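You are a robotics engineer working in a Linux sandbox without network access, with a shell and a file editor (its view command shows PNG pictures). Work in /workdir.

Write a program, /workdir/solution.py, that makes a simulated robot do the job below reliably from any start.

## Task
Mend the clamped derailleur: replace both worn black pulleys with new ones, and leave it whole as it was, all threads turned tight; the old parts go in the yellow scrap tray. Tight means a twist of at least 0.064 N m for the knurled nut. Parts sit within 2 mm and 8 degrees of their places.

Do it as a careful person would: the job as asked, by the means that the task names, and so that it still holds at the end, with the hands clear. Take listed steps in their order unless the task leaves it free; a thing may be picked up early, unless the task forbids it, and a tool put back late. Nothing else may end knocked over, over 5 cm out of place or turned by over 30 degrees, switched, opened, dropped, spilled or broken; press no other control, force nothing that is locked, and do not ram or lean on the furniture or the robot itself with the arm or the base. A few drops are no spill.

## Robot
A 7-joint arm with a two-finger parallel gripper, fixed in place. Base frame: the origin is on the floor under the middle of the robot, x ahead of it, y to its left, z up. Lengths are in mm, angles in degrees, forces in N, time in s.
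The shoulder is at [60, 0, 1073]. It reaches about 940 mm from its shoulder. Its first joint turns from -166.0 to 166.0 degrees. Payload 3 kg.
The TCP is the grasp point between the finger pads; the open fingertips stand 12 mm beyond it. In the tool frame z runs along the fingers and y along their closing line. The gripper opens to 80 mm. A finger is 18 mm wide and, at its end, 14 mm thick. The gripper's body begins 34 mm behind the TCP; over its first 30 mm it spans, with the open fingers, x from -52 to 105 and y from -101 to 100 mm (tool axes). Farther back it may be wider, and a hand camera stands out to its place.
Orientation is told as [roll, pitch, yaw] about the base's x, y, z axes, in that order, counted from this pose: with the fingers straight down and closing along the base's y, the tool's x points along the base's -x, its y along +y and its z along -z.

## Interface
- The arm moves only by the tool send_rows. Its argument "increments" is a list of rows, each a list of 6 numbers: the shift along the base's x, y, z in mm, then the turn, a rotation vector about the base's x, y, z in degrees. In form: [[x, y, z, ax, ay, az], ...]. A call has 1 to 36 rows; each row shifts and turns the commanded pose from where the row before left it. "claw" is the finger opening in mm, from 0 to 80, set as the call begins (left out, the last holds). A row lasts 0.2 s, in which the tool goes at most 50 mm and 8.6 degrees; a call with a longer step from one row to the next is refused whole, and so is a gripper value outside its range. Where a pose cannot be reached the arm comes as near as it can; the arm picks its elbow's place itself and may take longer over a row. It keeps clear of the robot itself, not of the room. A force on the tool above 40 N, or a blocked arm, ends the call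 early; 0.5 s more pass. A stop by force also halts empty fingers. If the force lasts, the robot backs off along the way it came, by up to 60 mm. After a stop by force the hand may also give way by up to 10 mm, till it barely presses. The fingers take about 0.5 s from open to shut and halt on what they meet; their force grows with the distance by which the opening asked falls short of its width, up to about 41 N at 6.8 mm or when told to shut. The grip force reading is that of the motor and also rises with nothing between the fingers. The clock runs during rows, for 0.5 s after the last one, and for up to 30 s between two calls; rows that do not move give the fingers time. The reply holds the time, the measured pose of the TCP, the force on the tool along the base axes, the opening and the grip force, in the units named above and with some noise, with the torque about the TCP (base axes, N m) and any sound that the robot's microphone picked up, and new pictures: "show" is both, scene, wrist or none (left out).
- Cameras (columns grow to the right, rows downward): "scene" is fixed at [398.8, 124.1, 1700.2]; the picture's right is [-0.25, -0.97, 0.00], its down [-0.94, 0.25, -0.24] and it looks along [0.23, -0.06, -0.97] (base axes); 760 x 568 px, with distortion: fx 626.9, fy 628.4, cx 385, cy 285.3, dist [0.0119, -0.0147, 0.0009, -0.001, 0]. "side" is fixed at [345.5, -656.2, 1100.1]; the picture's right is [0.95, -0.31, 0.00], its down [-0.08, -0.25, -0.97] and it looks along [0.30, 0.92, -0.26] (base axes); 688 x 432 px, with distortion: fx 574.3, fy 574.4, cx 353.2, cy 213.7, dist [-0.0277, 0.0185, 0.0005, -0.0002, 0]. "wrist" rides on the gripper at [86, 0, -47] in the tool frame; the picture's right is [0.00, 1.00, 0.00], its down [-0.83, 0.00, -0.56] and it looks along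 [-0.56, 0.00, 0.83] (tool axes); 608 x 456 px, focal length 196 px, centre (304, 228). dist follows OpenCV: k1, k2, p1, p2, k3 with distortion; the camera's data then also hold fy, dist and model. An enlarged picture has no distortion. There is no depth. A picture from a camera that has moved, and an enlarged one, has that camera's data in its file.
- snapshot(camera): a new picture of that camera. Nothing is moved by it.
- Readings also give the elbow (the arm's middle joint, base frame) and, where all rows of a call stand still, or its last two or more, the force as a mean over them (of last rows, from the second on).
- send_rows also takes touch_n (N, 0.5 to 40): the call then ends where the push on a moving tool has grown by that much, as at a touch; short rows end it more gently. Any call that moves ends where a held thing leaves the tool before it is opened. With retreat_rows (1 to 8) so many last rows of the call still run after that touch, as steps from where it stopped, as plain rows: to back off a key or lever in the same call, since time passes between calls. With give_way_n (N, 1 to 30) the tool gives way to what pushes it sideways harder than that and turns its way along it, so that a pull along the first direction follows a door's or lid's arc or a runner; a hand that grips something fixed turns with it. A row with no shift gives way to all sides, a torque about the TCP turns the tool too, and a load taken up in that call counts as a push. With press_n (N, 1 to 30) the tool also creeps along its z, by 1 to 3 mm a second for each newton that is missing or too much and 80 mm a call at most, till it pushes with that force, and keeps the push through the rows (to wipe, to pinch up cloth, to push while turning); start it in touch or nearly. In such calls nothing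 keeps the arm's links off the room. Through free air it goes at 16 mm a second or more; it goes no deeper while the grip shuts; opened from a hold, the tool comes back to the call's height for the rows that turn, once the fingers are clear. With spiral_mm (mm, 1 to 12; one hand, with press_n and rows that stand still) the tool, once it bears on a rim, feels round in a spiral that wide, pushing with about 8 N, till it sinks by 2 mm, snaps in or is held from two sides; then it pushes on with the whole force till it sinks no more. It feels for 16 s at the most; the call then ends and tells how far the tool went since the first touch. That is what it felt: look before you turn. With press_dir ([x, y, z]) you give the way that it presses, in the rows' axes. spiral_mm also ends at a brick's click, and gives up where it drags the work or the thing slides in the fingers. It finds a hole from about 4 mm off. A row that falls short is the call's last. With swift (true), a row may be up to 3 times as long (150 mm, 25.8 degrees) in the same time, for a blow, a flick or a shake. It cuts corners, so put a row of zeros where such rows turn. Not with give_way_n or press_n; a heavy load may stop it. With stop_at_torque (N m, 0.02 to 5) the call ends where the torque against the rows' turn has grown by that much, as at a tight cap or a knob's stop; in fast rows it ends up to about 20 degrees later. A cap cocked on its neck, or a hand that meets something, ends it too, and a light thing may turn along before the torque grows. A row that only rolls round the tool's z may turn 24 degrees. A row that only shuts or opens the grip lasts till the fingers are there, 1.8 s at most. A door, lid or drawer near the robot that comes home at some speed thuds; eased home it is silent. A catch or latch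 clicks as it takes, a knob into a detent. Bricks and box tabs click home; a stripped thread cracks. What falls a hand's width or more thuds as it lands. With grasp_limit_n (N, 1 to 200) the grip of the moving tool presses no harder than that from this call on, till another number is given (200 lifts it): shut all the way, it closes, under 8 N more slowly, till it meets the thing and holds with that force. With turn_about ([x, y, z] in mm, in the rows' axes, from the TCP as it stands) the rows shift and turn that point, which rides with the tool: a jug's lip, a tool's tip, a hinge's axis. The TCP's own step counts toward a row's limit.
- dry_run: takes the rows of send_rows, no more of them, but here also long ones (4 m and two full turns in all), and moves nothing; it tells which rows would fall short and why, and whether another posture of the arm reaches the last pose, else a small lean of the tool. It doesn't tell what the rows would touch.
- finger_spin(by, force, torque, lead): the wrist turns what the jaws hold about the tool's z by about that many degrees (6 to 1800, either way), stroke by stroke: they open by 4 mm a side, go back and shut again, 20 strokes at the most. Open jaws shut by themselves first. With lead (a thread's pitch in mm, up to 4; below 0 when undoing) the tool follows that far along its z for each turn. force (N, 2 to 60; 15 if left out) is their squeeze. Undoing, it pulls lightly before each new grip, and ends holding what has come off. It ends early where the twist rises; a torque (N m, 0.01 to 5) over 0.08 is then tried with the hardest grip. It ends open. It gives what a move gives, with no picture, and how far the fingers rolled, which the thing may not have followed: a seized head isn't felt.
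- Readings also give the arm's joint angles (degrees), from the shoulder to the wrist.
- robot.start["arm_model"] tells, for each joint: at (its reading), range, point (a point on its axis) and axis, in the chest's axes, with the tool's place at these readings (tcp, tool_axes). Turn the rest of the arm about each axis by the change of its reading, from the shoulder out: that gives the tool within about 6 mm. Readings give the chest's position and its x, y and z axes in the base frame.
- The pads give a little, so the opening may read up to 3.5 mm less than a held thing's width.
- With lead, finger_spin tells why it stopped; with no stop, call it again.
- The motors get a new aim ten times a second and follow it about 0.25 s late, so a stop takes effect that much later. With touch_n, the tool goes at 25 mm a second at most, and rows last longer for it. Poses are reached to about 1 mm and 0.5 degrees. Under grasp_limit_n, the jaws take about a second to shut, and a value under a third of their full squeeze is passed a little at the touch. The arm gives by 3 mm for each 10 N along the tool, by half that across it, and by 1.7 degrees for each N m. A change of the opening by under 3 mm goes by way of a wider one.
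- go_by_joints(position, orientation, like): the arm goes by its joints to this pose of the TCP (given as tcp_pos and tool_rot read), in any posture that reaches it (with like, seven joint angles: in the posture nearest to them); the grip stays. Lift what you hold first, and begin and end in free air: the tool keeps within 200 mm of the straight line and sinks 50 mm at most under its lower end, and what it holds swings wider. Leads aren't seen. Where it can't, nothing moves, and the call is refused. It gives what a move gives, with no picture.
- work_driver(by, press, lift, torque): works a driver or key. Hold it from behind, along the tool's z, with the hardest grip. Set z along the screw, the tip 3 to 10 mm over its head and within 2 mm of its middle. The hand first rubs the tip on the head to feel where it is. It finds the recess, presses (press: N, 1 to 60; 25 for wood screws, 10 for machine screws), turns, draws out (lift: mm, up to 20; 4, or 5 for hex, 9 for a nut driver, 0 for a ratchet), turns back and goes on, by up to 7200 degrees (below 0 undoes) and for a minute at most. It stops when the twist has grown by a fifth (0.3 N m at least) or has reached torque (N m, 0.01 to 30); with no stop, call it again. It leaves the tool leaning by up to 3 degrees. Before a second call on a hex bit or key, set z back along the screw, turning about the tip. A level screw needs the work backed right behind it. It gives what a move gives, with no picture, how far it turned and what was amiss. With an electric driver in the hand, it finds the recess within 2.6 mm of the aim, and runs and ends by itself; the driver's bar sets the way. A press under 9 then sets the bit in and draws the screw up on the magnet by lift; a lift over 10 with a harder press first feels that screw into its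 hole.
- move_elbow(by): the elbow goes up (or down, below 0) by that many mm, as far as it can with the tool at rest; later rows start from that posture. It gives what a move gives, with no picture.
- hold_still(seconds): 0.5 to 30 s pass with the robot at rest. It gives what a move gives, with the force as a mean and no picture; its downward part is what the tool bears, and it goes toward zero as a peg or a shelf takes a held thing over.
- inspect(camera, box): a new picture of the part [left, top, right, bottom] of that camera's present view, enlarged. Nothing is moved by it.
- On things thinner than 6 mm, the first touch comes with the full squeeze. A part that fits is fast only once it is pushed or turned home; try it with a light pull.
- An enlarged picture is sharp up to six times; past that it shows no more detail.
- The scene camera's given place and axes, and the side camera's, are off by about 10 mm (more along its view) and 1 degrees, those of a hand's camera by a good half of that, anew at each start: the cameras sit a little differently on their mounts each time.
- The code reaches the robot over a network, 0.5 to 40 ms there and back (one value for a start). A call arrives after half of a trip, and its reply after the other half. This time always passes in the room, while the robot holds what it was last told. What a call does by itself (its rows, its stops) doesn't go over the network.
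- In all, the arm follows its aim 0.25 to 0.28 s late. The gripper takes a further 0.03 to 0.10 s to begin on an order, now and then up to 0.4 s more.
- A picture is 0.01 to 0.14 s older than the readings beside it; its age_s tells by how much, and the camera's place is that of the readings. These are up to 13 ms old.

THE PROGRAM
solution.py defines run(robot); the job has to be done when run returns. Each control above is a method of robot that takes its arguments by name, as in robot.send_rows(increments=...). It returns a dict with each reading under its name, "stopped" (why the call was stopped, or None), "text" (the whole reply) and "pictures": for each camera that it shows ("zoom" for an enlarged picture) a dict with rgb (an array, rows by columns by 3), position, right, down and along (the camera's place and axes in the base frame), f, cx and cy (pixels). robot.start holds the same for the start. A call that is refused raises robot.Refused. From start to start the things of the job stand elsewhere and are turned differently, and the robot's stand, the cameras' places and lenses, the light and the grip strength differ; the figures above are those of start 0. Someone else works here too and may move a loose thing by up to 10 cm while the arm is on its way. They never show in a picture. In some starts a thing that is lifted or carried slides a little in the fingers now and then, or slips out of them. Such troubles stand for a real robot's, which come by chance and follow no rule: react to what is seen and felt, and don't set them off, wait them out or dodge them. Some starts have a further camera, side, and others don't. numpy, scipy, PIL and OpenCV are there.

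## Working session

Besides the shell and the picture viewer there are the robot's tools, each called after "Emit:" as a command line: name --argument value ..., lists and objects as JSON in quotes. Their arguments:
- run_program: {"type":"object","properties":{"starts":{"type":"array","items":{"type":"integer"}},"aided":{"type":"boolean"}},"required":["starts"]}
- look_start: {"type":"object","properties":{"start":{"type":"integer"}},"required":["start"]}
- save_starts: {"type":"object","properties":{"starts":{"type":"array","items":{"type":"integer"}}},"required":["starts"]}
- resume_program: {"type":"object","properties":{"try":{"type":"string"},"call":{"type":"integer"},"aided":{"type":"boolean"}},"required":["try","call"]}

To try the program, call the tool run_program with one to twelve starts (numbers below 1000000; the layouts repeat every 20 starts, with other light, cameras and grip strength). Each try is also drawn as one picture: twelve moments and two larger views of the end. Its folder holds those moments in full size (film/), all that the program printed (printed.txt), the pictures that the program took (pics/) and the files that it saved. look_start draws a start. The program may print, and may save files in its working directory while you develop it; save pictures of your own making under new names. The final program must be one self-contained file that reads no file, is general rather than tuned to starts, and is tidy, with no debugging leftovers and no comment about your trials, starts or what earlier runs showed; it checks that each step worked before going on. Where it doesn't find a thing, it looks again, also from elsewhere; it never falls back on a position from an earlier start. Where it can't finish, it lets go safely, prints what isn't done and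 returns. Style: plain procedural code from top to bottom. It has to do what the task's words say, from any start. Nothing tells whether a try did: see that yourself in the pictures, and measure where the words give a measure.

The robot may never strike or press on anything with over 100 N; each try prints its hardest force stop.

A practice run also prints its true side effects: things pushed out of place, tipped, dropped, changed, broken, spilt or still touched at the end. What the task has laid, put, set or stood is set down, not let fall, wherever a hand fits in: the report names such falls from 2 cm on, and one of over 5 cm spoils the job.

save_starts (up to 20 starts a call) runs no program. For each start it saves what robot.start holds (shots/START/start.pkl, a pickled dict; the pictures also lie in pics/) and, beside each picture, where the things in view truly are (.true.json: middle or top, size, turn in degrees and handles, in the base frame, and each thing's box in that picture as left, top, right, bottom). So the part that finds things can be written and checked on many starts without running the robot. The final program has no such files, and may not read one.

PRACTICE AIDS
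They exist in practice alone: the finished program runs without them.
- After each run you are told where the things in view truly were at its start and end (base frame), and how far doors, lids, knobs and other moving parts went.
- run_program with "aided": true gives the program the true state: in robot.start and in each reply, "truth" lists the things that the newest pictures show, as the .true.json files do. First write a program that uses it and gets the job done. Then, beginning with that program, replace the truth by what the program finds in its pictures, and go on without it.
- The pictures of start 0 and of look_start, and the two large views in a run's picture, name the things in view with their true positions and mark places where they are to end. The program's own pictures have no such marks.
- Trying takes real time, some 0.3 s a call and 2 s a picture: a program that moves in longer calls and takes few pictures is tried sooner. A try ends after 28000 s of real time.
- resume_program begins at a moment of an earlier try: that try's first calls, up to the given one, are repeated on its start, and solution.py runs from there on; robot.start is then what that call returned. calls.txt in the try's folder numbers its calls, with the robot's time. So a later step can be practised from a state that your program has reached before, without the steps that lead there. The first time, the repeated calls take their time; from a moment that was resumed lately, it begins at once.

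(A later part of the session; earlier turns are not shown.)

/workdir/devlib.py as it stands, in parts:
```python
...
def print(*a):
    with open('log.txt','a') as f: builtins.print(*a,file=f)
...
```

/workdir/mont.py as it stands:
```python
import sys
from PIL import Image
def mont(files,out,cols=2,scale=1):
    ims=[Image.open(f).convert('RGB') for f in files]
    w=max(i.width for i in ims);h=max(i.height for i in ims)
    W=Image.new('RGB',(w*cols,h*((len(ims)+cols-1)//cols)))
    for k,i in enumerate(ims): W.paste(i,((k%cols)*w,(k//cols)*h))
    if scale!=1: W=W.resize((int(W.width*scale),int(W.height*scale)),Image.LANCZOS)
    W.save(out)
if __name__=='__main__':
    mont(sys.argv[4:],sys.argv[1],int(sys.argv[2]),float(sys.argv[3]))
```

View /tmp/m.png

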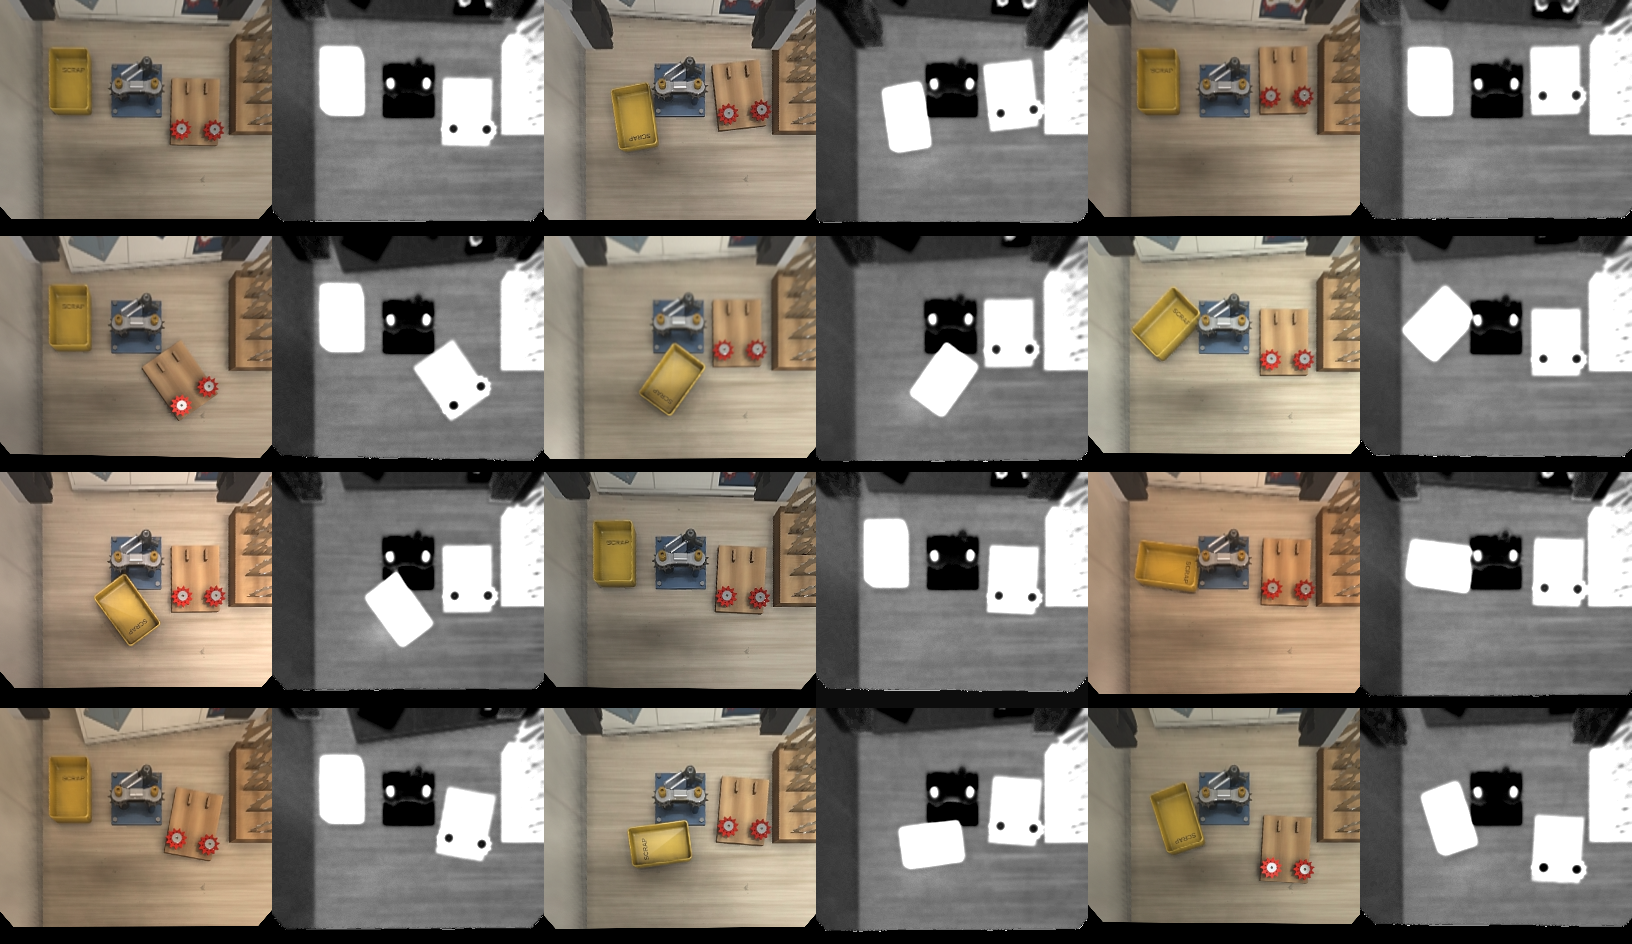

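```bash
cd /workdir && ls && cat devlib.py && cat vis.py && nproc
```

```text
body.py
devlib.py
mont.py
pics
runs
shots
solution.py
start0
t1.py
t2.py
t3.py
t4.py
t5.py
vis.py
import numpy as np, pickle, builtins
from scipy.spatial.transform import Rotation as Ro
from PIL import Image
cur={}
def print(*a):
    with open('log.txt','a') as f: builtins.print(*a,file=f)
Z=[0]*6
def init(robot):
    cur.update(robot=robot,r=robot.start)
def short(r,tag=''):
    extra=[l for l in r['text'].split('\n') if l.split(':')[0] not in ('clock','tcp_pos','tool_rot','ft_force','moment','grip_width','grip_force','joint angles','elbow','chest position','chest axes',"joints allow a turn about the tool's z of",'mean force','stops so far')]
    print(tag,r['clock'],*r['tcp_pos'],'r',*r['tool_rot'],'F',*r.get('mean force',r['ft_force']),'M',*r['moment'],'w',r['grip_width'],'g',r['grip_force'],'j7',r['joint angles'][6],*extra)
def P(): return np.array(cur['r']['tcp_pos'],float)
def RR(): return Ro.from_euler('xyz',cur['r']['tool_rot'],degrees=True)
def rows(rs,tag='rows',**k):
    r=cur['robot'].send_rows(increments=[list(map(float,x)) for x in rs],**k)
    cur['r']=r; short(r,tag); return r
def go(p,yaw=None,step=35,tag='go',tilt=0,pre=0,post=0,**k):
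    y0=cur.get('yaw',0.)
    if yaw is None: yaw=y0
    R=Ro.from_euler('z',yaw,degrees=True)*Ro.from_euler('y',tilt,degrees=True)
    d=np.array(p)-P(); R0=RR()
    Rm=Ro.from_euler('z',y0,degrees=True).inv()*R0
    Rt=Ro.from_euler('y',tilt,degrees=True)
    w=(Rt*Rm.inv()).as_rotvec()
    n=int(max(np.linalg.norm(d)/step,(abs(yaw-y0)+np.degrees(np.linalg.norm(w)))/8.4))+1
    Rs=[Ro.from_euler('z',y0+(yaw-y0)*i/n,degrees=True)*Ro.from_rotvec(w*i/n)*Rm for i in range(n+1)]
    rs=[Z]*pre+[list(d/n)+list(np.degrees((Rs[i+1]*Rs[i].inv()).as_rotvec())) for i in range(n)]+[Z]*post
    cur['yaw']=yaw
    for i in range(0,len(rs),36): r=rows(rs[i:i+36],tag,**k)
    return r
def settle(p,tol=.35,n=4):
    for i in range(n):
        if np.linalg.norm((np.array(p)-P())*[1,1,.5])<tol: break
        go(p,tag='settle')
def proj(c,Q):
    v=np.array(Q)-c['position']; z=v@c['along']
    return c['cx']+c['f']*(v@c['right'])/z, c['cy']+c['f']*(v@c['down'])/z, z
def wristcam():
    R=RR().as_matrix()@np.diag([-1,1,-1.])
    return dict(position=P()+R@[86,0,-47],right=R@[0,1,0],down=R@[-.828,0,-.561],along=R@[-.561,0,.828],f=195.55,cx=304,cy=228)
def zoom(name,Q,half,cam='wrist'):
    robot=cur['robot']
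    c=wristcam() if cam=='wrist' else robot.start['pictures'].get(cam) or robot.snapshot(camera=cam)['pictures'][cam]
    if half is None:
        r=robot.snapshot(camera=cam); zz=r['pictures'][cam]
    else:
        u,v,z=proj(c,Q); h=half*c['f']/z
        r=robot.inspect(camera=cam,box=[int(max(0,u-h)),int(max(0,v-h*.75)),int(min(u+h,2*c['cx'])),int(min(v+h*.75,2*c['cy']))])
        zz=r['pictures']['zoom']
    Image.fromarray(zz['rgb']).save(name+'.png')
    pickle.dump(dict(pic=zz,r={k:v for k,v in cur['r'].items() if k!='pictures'},truth=r.get('truth')),open(name+'.pkl','wb'))
    if 'truth' in r:
        cur['truth']=r['truth']
        print('  pic',name,*[(t['name'][:3],*[int(x) for x in t['centre']],int(t['yaw']),t['tilt']) for t in r['truth'] if 'centre' in t and any(s in t['name'] for s in('new red',))])
    return zz
def roll(a,dz=0,n=None):
    n=n or int(np.ceil(abs(a)/24))
    cur['yaw']+=a
    return [[0,0,dz/n,0,0,a/n]]*n
import numpy as np, cv2, pickle
from scipy.spatial.transform import Rotation as Ro
from scipy.optimize import least_squares
from scipy import ndimage as ndi
def load(f): return pickle.load(open(f,'rb'))
def cam_pose(pic,mount):
    axes=np.column_stack([pic['right'],pic['down'],pic['along']])
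    u,_,vt=np.linalg.svd(axes); axes=u@vt
    return pic['position']+axes@mount[:3], axes@Ro.from_rotvec(np.radians(mount[3:6])).as_matrix()
def project(pic,pts,mount):
    pos,axes=cam_pose(pic,mount)
    q=(np.asarray(pts,float)-pos)@axes
    z=np.maximum(q[...,2],1e-3)
    x,y=q[...,0]/z,q[...,1]/z
    if pic.get('dist') is not None:
        k1,k2,p1,p2,k3=pic['dist']; r2=np.minimum(x*x+y*y,1.5); s=1+k1*r2+k2*r2**2+k3*r2**3
        x,y=x*s+2*p1*x*y+p2*(r2+2*x*x),y*s+p1*(r2+2*y*y)+2*p2*x*y
    return np.stack([pic['cx']+pic['f']*x-.5,pic['cy']+pic.get('fy',pic['f'])*y-.5],-1)
def plan(pic,c,half,res,mount):
    g=np.arange(-half,half+res/2,res)
    X,Y=np.meshgrid(c[0]+g,c[1]+g)
    uv=project(pic,np.stack([X,Y,np.full_like(X,c[2])],-1),mount).astype(np.float32)
    return cv2.remap(pic['rgb'],uv[...,0],uv[...,1],cv2.INTER_LINEAR)
def edge_field(img,blur=1.2,soft=0.03):
    g=np.log(img.astype(np.float32)+20)
    g=cv2.GaussianBlur(g,(0,0),blur)
    gx=cv2.Sobel(g,cv2.CV_32F,1,0,scale=1/8); gy=cv2.Sobel(g,cv2.CV_32F,0,1,scale=1/8)
    xx,yy,xy=(gx*gx).sum(-1),(gy*gy).sum(-1),(gx*gy).sum(-1)
    t=xx+yy
    w=1/(np.sqrt(t)*(np.sqrt(t)+soft)+1e-9)
    return (xx-yy)*w,2*xy*w
def circle(r,c=0,n=None):
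    n=n or int(max(24,r*20))
    e=np.exp(2j*np.pi*np.arange(n)/n)
    return c+r*e,e
def stamp(pts,nrm,wt,res,k):
    a=np.zeros((2*k+1,2*k+1),complex)
    x,y=pts.real/res+k,pts.imag/res+k
    x0,y0=np.floor(x).astype(int),np.floor(y).astype(int); fx,fy=x-x0,y-y0
    for dx,dy,w in((0,0,(1-fx)*(1-fy)),(1,0,fx*(1-fy)),(0,1,(1-fx)*fy),(1,1,fx*fy)):
        np.add.at(a,(y0+dy,x0+dx),w*wt*nrm**2)
    return a.real.astype(np.float32),a.imag.astype(np.float32)
def peak(s):
    j,i=np.unravel_index(np.argmax(s),s.shape)
    def sub(a,b,c): return .5*(a-c)/(a-2*b+c) if a-2*b+c<0 else 0
    dx=sub(*s[j,i-1:i+2]) if 0<i<s.shape[1]-1 else 0
    dy=sub(*s[j-1:j+2,i]) if 0<j<s.shape[0]-1 else 0
    return i+dx,j+dy,s[j,i]
def match(pic,c,pts,nrm,wt,search,res,mount):
    k=int(np.abs(pts).max()/res)+2; m=int(search/res)
    img=plan(pic,c,(k+m)*res,res,mount)
    a,b=edge_field(img)
    ta,tb=stamp(pts,nrm,wt/wt.sum(),res,k)
    s=cv2.matchTemplate(a,ta,cv2.TM_CCORR)+cv2.matchTemplate(b,tb,cv2.TM_CCORR)
    x,y,v=peak(s)
    return np.array([c[0]+(x-m)*res,c[1]+(y-m)*res,c[2]]),v
2
```

```bash
cd /workdir && cat body.py && cat t4.py && ls runs && ls runs/006_start0 | head -100
```

```text
def things(name,tr): return [np.array(t.get('centre') or t['top']) for t in tr if t['name']==name]
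def run(robot):
    init(robot)
    tr=robot.start['truth']
    pl=[t for t in tr if t['name']=='cage plate'][0]; C=np.array(pl['centre']); h=pl['yaw']+90
    ex=np.array([np.cos(np.radians(h)),np.sin(np.radians(h)),0]); ey=np.array([-ex[1],ex[0],0])
    C=np.mean(things('knurled nut',tr),0); A=C+36*ey; B=C-36*ey
    def at(x,y,z): return np.array([*(C+x*ex+y*ey)[:2],z])
    go(at(-120,0,990),h); zoom('high0',None,None); zoom('high0z',at(-60,0,760),330)
    go(at(30,0,990),h); zoom('high1',None,None); zoom('high1z',at(0,0,760),300)
    for k,(x,y,z,yaw,tilt) in enumerate([(30,0,880,0,0),(0,0,840,0,0),(0,10,850,-80,0),(0,0,860,45,-15),(0,0,850,45,22),(0,-10,850,90,0),(0,0,850,170,0)]):
        go(at(x,y,z),h+yaw,tilt=tilt); zoom(f'cal{k}',C,65)
    T=things('yellow scrap tray',tr)[0]
    go([*(T+40*ex)[:2],890],h); zoom('tray0',T,120)
    go([*(T-30*ex)[:2],860],h); zoom('tray1',T,120)
    go(at(-60,-100,900),h); zoom('board',None,None)
    Q=sorted(things('new red pulley',cur['truth']),key=lambda p:-p@ey)[0]
    go([*(Q+50*ey)[:2],860],h+90,claw=62); zoom('red0',Q,50)
    go([*Q[:2],850]);go([*Q[:2],810]); zoom('red1',Q,45)
    go([*Q[:2],767],step=10,touch_n=6); settle([*Q[:2],766]); rows([Z],'shut',claw=0); zoom('grip',P(),40)
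    go([*Q[:2],830],step=15); 
    for i in range(10):
        if i==0: go(at(-220,0,830))
        r=go(at(-220,50*(-1)**i,790+20*(i%2)),step=15)
        zoom(f'carry{i}',P()-[0,0,4],40)
        if r['grip_width']<5: break
from vis import *
import glob
def nutmodel(r1,r2):
    p1,n1=circle(r1,n=100);p2,n2=circle(r2,n=100)
    return np.r_[p1,p2],np.r_[n1,n2],np.ones(200)
for d in sorted(glob.glob('runs/007_*')):
  pics=[load(f'{d}/cal{k}.pkl')['pic'] for k in range(7)]
  tr=load(f'{d}/cal0.pkl')['truth']
  X=np.array([t['centre'] for t in tr if t['name']=='knurled nut'])+[0,0,5]; X0=X.copy()
  mount=np.zeros(6)
  for it in range(2):
    obs=[]
    for k,p in enumerate(pics):
        for j in range(2):
            q,v=match(p,X[j],*nutmodel(2.87,7.5),16 if it==0 else 2,.2,mount)
            obs.append((k,j,project(p,q,mount),v))
    def res(x):
        o=[]
        for k,j,uv,v in obs:
            Q=x[6+3*j:9+3*j]; p=pics[k]
            o+=list((project(p,Q,x[:6])-uv)*np.linalg.norm(Q-p['position'])/p['f'])
        return np.r_[o,x[:3]/5*.1,x[3:6]/.6*.1]
    r=least_squares(res,np.r_[mount,X.ravel()],loss='soft_l1',f_scale=.15)
    mount=r.x[:6];X=r.x[6:].reshape(2,3)
  print(d[-7:],mount.round(2),(X-X0).round(2).tolist(),np.linalg.norm(X[0]-X[1]).round(2),'rms',r.fun[:-6].std().round(3),np.abs(r.fun[:-6]).max().round(2),'min score',round(float(min(o[3] for o in obs)),2))
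  pickle.dump(mount,open(f'{d}/mount.pkl','wb')); pickle.dump(X,open(f'{d}/nuts.pkl','wb'))
002_start0
003_start0
004_start0
005_start0
006_start0
006_start13
007_start1
007_start12
007_start13
007_start15
007_start18
007_start19
007_start2
007_start4
007_start5
007_start6
007_start7
007_start9
black0.pkl
black0.png
black0_above.pkl
black0_above.png
black0_down.pkl
black0_down.png
black0_grip.pkl
black0_grip.png
black0_held.pkl
black0_held.png
black1.pkl
black1.png
black1_above.pkl
black1_above.png
black1_down.pkl
black1_down.png
black1_grip.pkl
black1_grip.png
black1_held.pkl
black1_held.png
board.pkl
board.png
cal0.pkl
cal0.png
cal1.pkl
cal1.png
cal2.pkl
cal2.png
cal3.pkl
cal3.png
cal4.pkl
cal4.png
cal5.pkl
cal5.png
cal6.pkl
cal6.png
cal7.pkl
cal7.png
cal8.pkl
cal8.png
calls.txt
film
film.png
hand0.pkl
hand0.png
hand90.pkl
hand90.png
high.pkl
high.png
highz.pkl
highz.png
log.txt
mount.pkl
nutA.pkl
nutA.png
nutA_above.pkl
nutA_above.png
nutA_down.pkl
nutA_down.png
nutB.pkl
nutB.png
nutB_above.pkl
nutB_above.png
nutB_down.pkl
nutB_down.png
nut_over.pkl
nut_over.png
nut_parked.pkl
nut_parked.png
nut_touch.pkl
nut_touch.png
pics
plate_above.pkl
plate_above.png
plate_back.pkl
plate_back.png
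plate_down.pkl
plate_down.png
plate_grip.pkl
plate_grip.png
plate_held.pkl
plate_held.png
plate_held_s.pkl
plate_held_s.png
plate_on.pkl
plate_on.png
plate_over.pkl
plate_over.png
plate_parked.pkl
plate_parked.png
printed.txt
red0.pkl
red0.png
red0_grip.pkl
red0_grip.png
red0_held.pkl
red0_held.png
red0_on.pkl
red0_on.png
red0_over.pkl
```

View /workdir/start0/pics/000_scene.png

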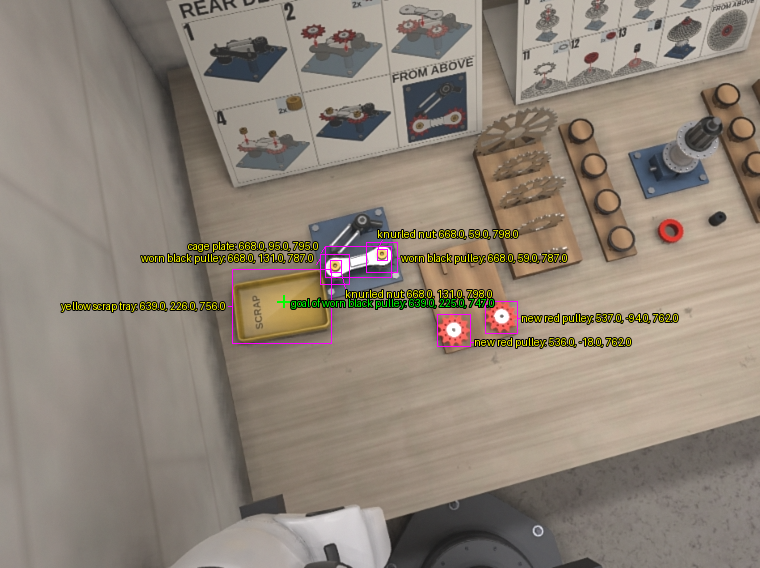

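```bash
cd /workdir && python3 mont.py pics/m1.png 4 0.62 runs/006_start0/{cal0,cal1,cal3,nutA,plate_on,plate_held,plate_parked,plate_over,black0,black0_held,red0,red0_held,red0_over,red0_on,nut_parked,nut_over}.png && python3 -c "
from PIL import Image; print(Image.open('pics/m1.png').size)"; cat shots/0/pics/*scene.true.json | head -c 3000; ls runs/006_start0/ | tail -20
```

```text
(1507, 1130)
{"time_s": 0.0, "things": [{"name": "cage plate", "centre": [668.0, 95.0, 795.0], "size": [102.0, 30.0, 8.0], "yaw": -90.0, "tilt": 0, "foot_top_z": [791.0, 799.0], "box": [325, 246, 391, 277]}, {"name": "new red pulley", "centre": [536.0, -18.0, 762.0], "size": [49.0, 49.0, 8.0], "yaw": -89.0, "tilt": 0, "foot_top_z": [758.0, 766.0], "box": [437, 314, 470, 346]}, {"name": "new red pulley", "centre": [537.0, -94.0, 762.0], "size": [49.0, 49.0, 8.0], "yaw": -89.0, "tilt": 0, "foot_top_z": [758.0, 766.0], "box": [485, 301, 517, 333]}, {"name": "knurled nut", "centre": [668.0, 131.0, 798.0], "size": [15.0, 15.0, 10.0], "yaw": -90.0, "tilt": 0, "foot_top_z": [793.0, 803.0], "box": [330, 260, 341, 272]}, {"name": "knurled nut", "centre": [668.0, 59.0, 798.0], "size": [15.0, 15.0, 10.0], "yaw": -90.0, "tilt": 0, "foot_top_z": [793.0, 803.0], "box": [377, 249, 387, 260]}, {"name": "worn black pulley", "centre": [668.0, 131.0, 787.0], "size": [49.0, 49.0, 8.0], "yaw": -90.0, "tilt": 0, "foot_top_z": [783.0, 791.0], "box": [320, 254, 349, 284]}, {"name": "worn black pulley", "centre": [668.0, 59.0, 787.0], "size": [49.0, 49.0, 8.0], "yaw": -90.0, "tilt": 0, "foot_top_z": [783.0, 791.0], "box": [366, 242, 397, 272]}, {"name": "yellow scrap tray", "top": [639.0, 225.0, 747.0], "size": [82.0, 132.0], "yaw": -5.0}, {"name": "yellow scrap tray", "centre": [639.0, 226.0, 756.0], "size": [90.0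, 140.0, 26.0], "yaw": -5.0, "tilt": 2, "foot_top_z": [740.0, 772.0], "box": [232, 269, 331, 343]}]}red0.png
red0_grip.pkl
red0_grip.png
red0_held.pkl
red0_held.png
red0_on.pkl
red0_on.png
red0_over.pkl
red0_over.png
red1.pkl
red1.png
red1_grip.pkl
red1_grip.png
red1_held.pkl
red1_held.png
red1_on.pkl
red1_on.png
red1_over.pkl
red1_over.png
solution.py
```

View /workdir/pics/m1.png

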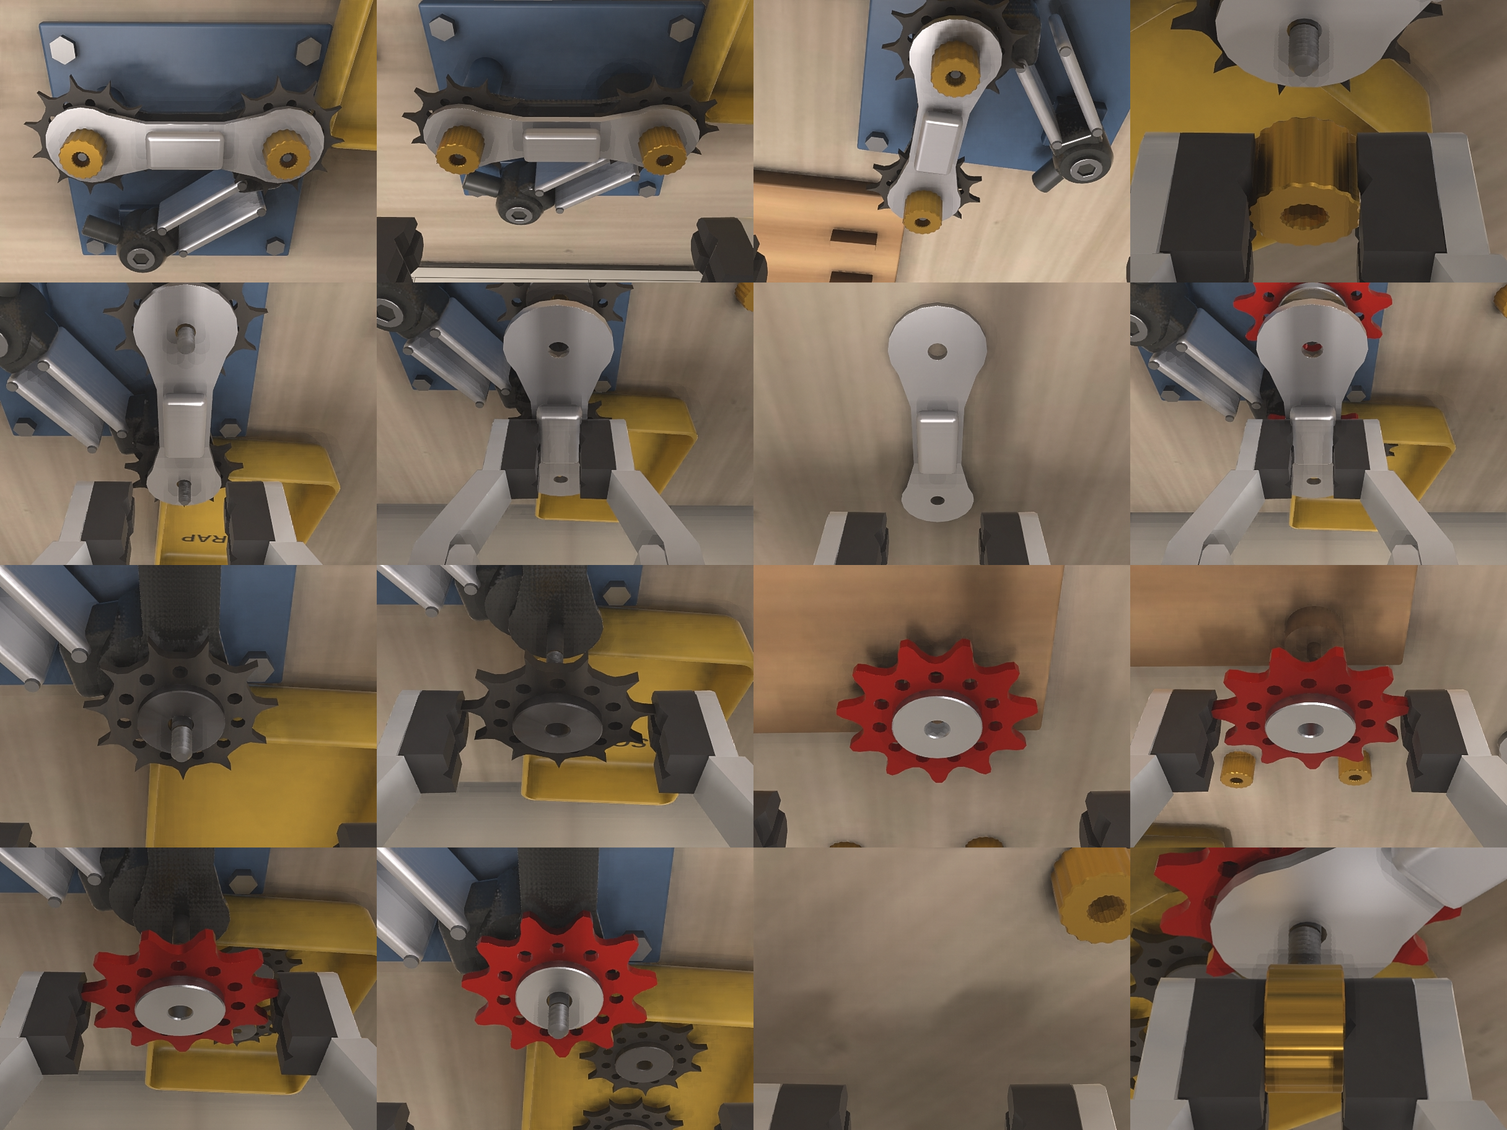

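```bash
cd /workdir && cat runs/006_start0/solution.py | sed -n '58,200p'; grep -n "nut_" runs/006_start0/log.txt | tail; tail -30 runs/006_start0/log.txt | cut -c1-260
```

```text
    n=n or int(np.ceil(abs(a)/24))
    cur['yaw']+=a
    return [[0,0,dz/n,0,0,a/n]]*n
def things(name,tr): return [np.array(t.get('centre') or t['top']) for t in tr if t['name']==name]
def unscrew(N,h,tag):
    go([*N[:2],835],h+45,claw=21)
    go([*N[:2],807],step=10,touch_n=6)
    settle([*N[:2],806.7])
    for i in range(34):
        if i<20:
            rows([Z]+roll(90,.2),'turn',claw=0)
            pull=0
        else:
            z0=P()[2]
            r=rows([Z]+roll(90,3.2)+[Z,Z],'turnpull',claw=0); pull=3
            if r['tcp_pos'][2]-z0>1.8 and r['mean force'][2]>-1.5: break
        if i==0: tgt=np.array([*P()[:2],806.7])
        e=np.array([0,0,806.7+.2*(i+1)-P()[2]-pull])
        rows([Z,list(e)+[0,0,0]]+roll(-90),'back',claw=21)
    print('strokes',i+1)
    go(P()+[0,0,15],step=8,tag='lift')
    zoom(tag,P()-[0,0,12],25)
def putdown(xy,z,yaw,op,tag,safe=835):
    go([*P()[:2],max(safe,P()[2])])
    go([*xy,safe],yaw)
    go([*xy,z+8])
    r=go([*xy,z-6],step=2,touch_n=2.5,tag='touch')
    rows([Z],'open',claw=op)
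    zoom(tag+'_down',P()-[0,0,12],50)
    go([*xy,P()[2]+30])
    zoom(tag+'_above',P()-[0,0,42],60)
    go([*xy,safe])
def run(robot):
    init(robot)
    tr=robot.start['truth']
    pl=[t for t in tr if t['name']=='cage plate'][0]; C=np.array(pl['centre']); h=pl['yaw']+90
    ex=np.array([np.cos(np.radians(h)),np.sin(np.radians(h)),0]); ey=np.array([-ex[1],ex[0],0])
    C=np.mean(things('knurled nut',tr),0); A=C+36*ey; B=C-36*ey
    def at(x,y,z): return np.array([*(C+x*ex+y*ey)[:2],z])
    go(at(-120,0,1000),h); zoom('high',None,None); zoom('highz',at(-30,0,760),260)
    for k,(x,y,z,yaw,tilt) in enumerate([(30,0,880,0,0),(0,0,840,0,0),(0,0,850,-80,0),(0,30,870,-80,0),(0,0,850,80,0),(0,-40,870,80,0),(0,0,850,170,0),(0,0,850,45,20),(0,0,870,45,-15)]):
        go(at(x,y,z),h+yaw,tilt=tilt,post=1); zoom(f'cal{k}',C,65)
    go(at(0,0,860),h); zoom('hand0',P()+[0,0,30],150,'side')
    go(at(0,0,860),h+90); zoom('hand90',P()+[0,0,30],150,'side')
    park=[at(-150,25,0),at(-150,-15,0),at(-230,5,0)]
    unscrew(A,h,'nutA'); putdown(park[0][:2],754,h+90,24,'nutA')
    unscrew(B,h,'nutB'); putdown(park[1][:2],754,h+90,24,'nutB')
    go(at(0,0,835),h+90,claw=26); zoom('plate_on',C,60)
    go(at(0,0,806),step=10,touch_n=6); settle(at(0,0,805.8)); rows([Z],'shut',claw=0); zoom('plate_grip',C,60)
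    go(at(0,0,825),step=3,tag='lift'); zoom('plate_held',P()-[0,0,12],60); zoom('plate_held_s',P()-[0,0,12],60,'side')
    putdown(park[2][:2],755,h+90,26,'plate')
    tray=[t for t in tr if t['name']=='yellow scrap tray' and 'top' in t][0]; T=np.array(tray['top']); ty=tray['yaw']+90
    tl=np.array([np.cos(np.radians(ty)),np.sin(np.radians(ty)),0])
    for k,S in enumerate([A,B]):
        go([*S[:2],835],h+90,claw=60); zoom(f'black{k}',[*S[:2],790],45)
        go([*S[:2],796],step=10,touch_n=6); settle([*S[:2],795.3]); rows([Z],'shut',claw=0); zoom(f'black{k}_grip',[*S[:2],790],45)
        go([*S[:2],820],step=3,tag='lift'); zoom(f'black{k}_held',P()-[0,0,9],45)
        q=T+tl*(27 if k==0 else -27)
        yaws=[y for y in np.arange(ty-315,ty+400,90)]; yaw=min(yaws,key=lambda y:abs(y-(h+(90 if k==0 else 90))))
        putdown(q[:2],T[2]+13,yaw,cur['r']['grip_width']+6,f'black{k}',safe=850)
    go(at(-60,-100,900),h); zoom('board',None,None)
    reds=sorted(things('new red pulley',cur['truth']),key=lambda p:-p@ey)
    for k,(Q,S) in enumerate(zip(reds,[A,B])):
        yaw=h+(90 if k==0 else -90)
        go([*Q[:2],860],yaw,claw=62); go([*Q[:2],800]); zoom(f'red{k}',Q,45)
        go([*Q[:2],771],step=10,touch_n=6); settle([*Q[:2],770.3]); rows([Z],'shut',claw=0); zoom(f'red{k}_grip',Q,45)
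        go([*Q[:2],790],step=4,tag='lift'); zoom(f'red{k}_held',P()-[0,0,9],45)
        go([*Q[:2],850]); go([*S[:2],850],h+(90 if k==0 else -90)); go([*S[:2],817]); settle([*S[:2],816]); zoom(f'red{k}_over',P()-[0,0,9],45)
        go([*S[:2],792],step=2,touch_n=4,tag='insert')
        rows([Z]*2,'press',press_n=6,spiral_mm=3)
        rows([Z],'open',claw=60); go([*S[:2],835]); zoom(f'red{k}_on',[*S[:2],790],45)
    go([*park[2][:2],835],h+90,claw=26); go([*park[2][:2],790]); zoom('plate_parked',[*park[2][:2],742],65)
    Q=things('cage plate',cur['truth'])[0]
    go([*Q[:2],756],step=10,touch_n=6); settle([*Q[:2],754.8]); rows([Z],'shut',claw=0)
    go([*Q[:2],835]); go(at(0,0,835)); go(at(0,0,818)); settle(at(0,0,817)); zoom('plate_over',P()-[0,0,12],60)
    go(at(0,0,803),step=2,touch_n=4,tag='insert')
    rows([Z]*2,'press',press_n=6,spiral_mm=3)
    rows([Z],'open',claw=26); go(at(0,0,835)); zoom('plate_back',C,60)
    go([*park[0][:2],835],h+135,claw=26); go([*park[0][:2],780]); zoom('nut_parked',[*park[0][:2],745],35)
    Q=min(things('knurled nut',cur['truth']),key=lambda p:np.linalg.norm(p[:2]-park[0][:2]))
    go([*Q[:2],755],step=10,touch_n=6); settle([*Q[:2],753.7]); rows([Z],'shut',claw=0)
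    go([*Q[:2],835]); go([*A[:2],835]); go([*A[:2],818]); settle([*A[:2],817]); zoom('nut_over',P()-[0,0,12],25)
    go([*A[:2],806],step=2,touch_n=3,tag='insert'); zoom('nut_touch',P()-[0,0,12],25)
288:  pic nut_parked ('cag', 668, 95, 795, -90, 0) ('new', 668, 131, 787, -89, 0) ('new', 668, 59, 787, -89, 0) ('knu', 572, 84, 745, -125, 0) ('knu', 517, 80, 745, -120, 0) ('wor', 639, 251, 750, -52, 2) ('wor', 637, 199, 752, -51, 2) ('yel', 639, 225, 756, -5, 2)
300:  pic nut_over ('cag', 668, 95, 795, -90, 0) ('new', 668, 131, 787, -89, 0) ('new', 668, 59, 787, -89, 0) ('knu', 572, 84, 745, -125, 0) ('knu', 670, 128, 811, -44, 90) ('wor', 639, 251, 750, -52, 2) ('wor', 637, 199, 752, -51, 2) ('yel', 639, 225, 756, -5, 2)
302:  pic nut_touch ('cag', 668, 95, 795, -90, 0) ('new', 668, 131, 787, -89, 0) ('new', 668, 59, 787, -89, 0) ('knu', 572, 84, 745, -125, 0) ('knu', 671, 128, 808, -44, 90) ('wor', 639, 251, 750, -52, 2) ('wor', 637, 199, 752, -51, 2) ('yel', 639, 225, 756, -5, 2)
go 392.0 438.3 99.9 833.2 r 0.1 -0.1 89.9 F -0.1 -0.5 -0.3 M 0.01 -0.01 -0.03 w 12.9 g 41.7 j7 -71.7
go 393.9 666.7 95.3 835.6 r 0.1 -0.1 89.9 F 0.2 0.4 -0.2 M 0.01 -0.06 0.0 w 12.9 g 40.9 j7 -73.5
go 394.8 668.6 96.3 818.6 r 0.1 -0.1 90.4 F 0.6 -0.4 -0.1 M -0.04 -0.01 0.0 w 12.9 g 40.9 j7 -73.5
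settle 395.6 668.0 95.3 817.5 r 0.2 0.4 89.9 F 0.0 0.0 -0.7 M 0.01 0.02 -0.01 w 12.9 g 41.7 j7 -72.7
settle 396.3 668.7 94.6 817.7 r -0.4 0.0 89.9 F 0.5 0.0 -0.9 M -0.02 -0.01 -0.03 w 12.9 g 40.9 j7 -72.9
settle 397.0 668.5 94.6 816.2 r 0.1 -0.1 89.9 F 0.5 -0.2 0.4 M 0.01 -0.01 0.01 w 12.9 g 40.7 j7 -73.1
settle 397.8 667.8 94.7 817.2 r 0.1 -0.1 89.9 F -0.4 0.8 -0.8 M 0.0 0.01 0.02 w 12.9 g 40.9 j7 -73.1
  pic plate_over ('cag', 668, 95, 806, -90, 0) ('new', 668, 131, 787, -89, 0) ('new', 668, 59, 787, -89, 0) ('knu', 572, 84, 745, -125, 0) ('knu', 517, 80, 745, -120, 0) ('wor', 639, 251, 750, -52, 2) ('wor', 637, 199, 752, -51, 2) ('yel', 639, 225, 756, -5, 2
insert 400.0 668.1 95.6 807.4 r 0.1 -0.1 90.4 F -0.3 0.4 -0.7 M 0.0 -0.01 -0.01 w 12.9 g 41.3 j7 -73.3 stopped in row 7: the force on the tool changed by as much as was asked; the commanded pose now lies on the row's line, as far along as the tool got
press 406.2 667.5 94.7 805.6 r -0.4 -0.1 90.0 F -0.53 -0.21 5.32 M -0.01 -0.02 0.02 w 12.9 g 41.1 j7 -72.7 the tool went since the first touch: [-0.5, -0.6, 0.1] stopped in row 2: it sank and bears again, or is held from two sides; the commanded pose is now th
open 407.2 667.4 94.7 805.5 r -0.4 -0.1 90.0 F -0.08 -0.18 0.16 M 0.01 0.02 0.03 w 25.7 g 0.1 j7 -72.7
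go 407.9 668.6 95.2 834.4 r 0.1 -0.2 90.0 F -0.2 -0.1 0.0 M -0.01 -0.03 -0.02 w 25.7 g 0.0 j7 -73.6
  pic plate_back ('cag', 668, 95, 795, -90, 0) ('new', 668, 131, 787, -89, 0) ('new', 668, 59, 787, -89, 0) ('knu', 572, 84, 745, -125, 0) ('knu', 517, 80, 745, -120, 0) ('wor', 639, 251, 750, -52, 2) ('wor', 637, 199, 752, -51, 2) ('yel', 639, 225, 756, -5, 2
go 410.7 517.3 120.7 836.0 r 0.0 0.1 135.0 F -0.2 0.7 0.2 M -0.01 -0.03 0.05 w 25.7 g 0.1 j7 -108.7
go 412.4 519.2 119.4 779.8 r 0.0 0.1 135.0 F 0.4 1.4 -0.8 M 0.01 0.03 0.0 w 25.7 g 0.0 j7 -102.1
  pic nut_parked ('cag', 668, 95, 795, -90, 0) ('new', 668, 131, 787, -89, 0) ('new', 668, 59, 787, -89, 0) ('knu', 572, 84, 745, -125, 0) ('knu', 517, 80, 745, -120, 0) ('wor', 639, 251, 750, -52, 2) ('wor', 637, 199, 752, -51, 2) ('yel', 639, 225, 756, -5, 2
go 414.9 516.8 93.1 762.3 r 0.0 0.1 135.0 F -0.3 -0.3 0.2 M -0.01 0.05 -0.04 w 25.7 g 0.9 j7 -103.2 stopped in row 5: the force on the tool changed by as much as was asked; the commanded pose now lies on the row's line, as far along as the tool got
settle 415.8 517.1 79.2 753.3 r 0.0 0.0 135.0 F 0.3 -0.8 -0.4 M -0.02 0.01 0.01 w 25.7 g 0.0 j7 -104.0
settle 416.5 516.9 79.3 753.6 r 0.0 0.1 135.0 F -0.6 0.2 0.0 M -0.01 -0.01 0.01 w 25.7 g 0.0 j7 -104.0
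settle 417.3 517.1 80.4 754.6 r 0.0 0.1 135.0 F 0.7 -0.6 0.3 M -0.03 0.02 0.01 w 25.7 g 0.0 j7 -104.0
settle 418.0 517.1 80.1 753.6 r 0.0 0.1 135.0 F 0.7 0.3 -0.3 M -0.02 0.0 0.0 w 25.7 g 0.0 j7 -103.9
shut 418.9 516.6 79.1 753.7 r 0.3 -0.4 135.0 F -0.25 -0.11 0.64 M 0.0 -0.03 -0.04 w 9.6 g 41.6 j7 -104.6
go 420.1 516.1 79.6 834.5 r -0.4 -0.2 135.0 F -0.3 -0.1 0.4 M 0.03 -0.03 -0.03 w 9.6 g 40.5 j7 -113.9
go 421.8 669.6 132.5 835.4 r -0.1 0.2 135.0 F 0.0 -0.1 0.2 M -0.02 -0.05 -0.03 w 9.6 g 41.1 j7 -109.1
go 422.5 667.8 129.6 818.2 r -0.1 0.2 135.0 F 0.2 -0.4 -0.4 M 0.0 -0.02 -0.01 w 9.6 g 41.2 j7 -108.6
settle 423.2 668.2 131.7 817.0 r 0.2 -0.3 135.0 F -0.6 -0.1 1.3 M 0.04 0.04 -0.02 w 9.6 g 41.5 j7 -108.8
settle 424.0 668.0 130.9 817.2 r -0.1 0.1 135.0 F 0.0 0.5 0.7 M -0.04 0.02 0.03 w 9.6 g 40.6 j7 -108.5
  pic nut_over ('cag', 668, 95, 795, -90, 0) ('new', 668, 131, 787, -89, 0) ('new', 668, 59, 787, -89, 0) ('knu', 572, 84, 745, -125, 0) ('knu', 670, 128, 811, -44, 90) ('wor', 639, 251, 750, -52, 2) ('wor', 637, 199, 752, -51, 2) ('yel', 639, 225, 756, -5, 2)
insert 425.5 668.3 130.4 814.4 r 0.0 0.1 135.0 F -0.4 -0.1 0.0 M 0.01 0.0 0.03 w 9.6 g 40.9 j7 -108.4 stopped in row 3: the force on the tool changed by as much as was asked; the commanded pose now lies on the row's line, as far along as the tool got
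  pic nut_touch ('cag', 668, 95, 795, -90, 0) ('new', 668, 131, 787, -89, 0) ('new', 668, 59, 787, -89, 0) ('knu', 572, 84, 745, -125, 0) ('knu', 671, 128, 808, -44, 90) ('wor', 639, 251, 750, -52, 2) ('wor', 637, 199, 752, -51, 2) ('yel', 639, 225, 756, -5, 2
```

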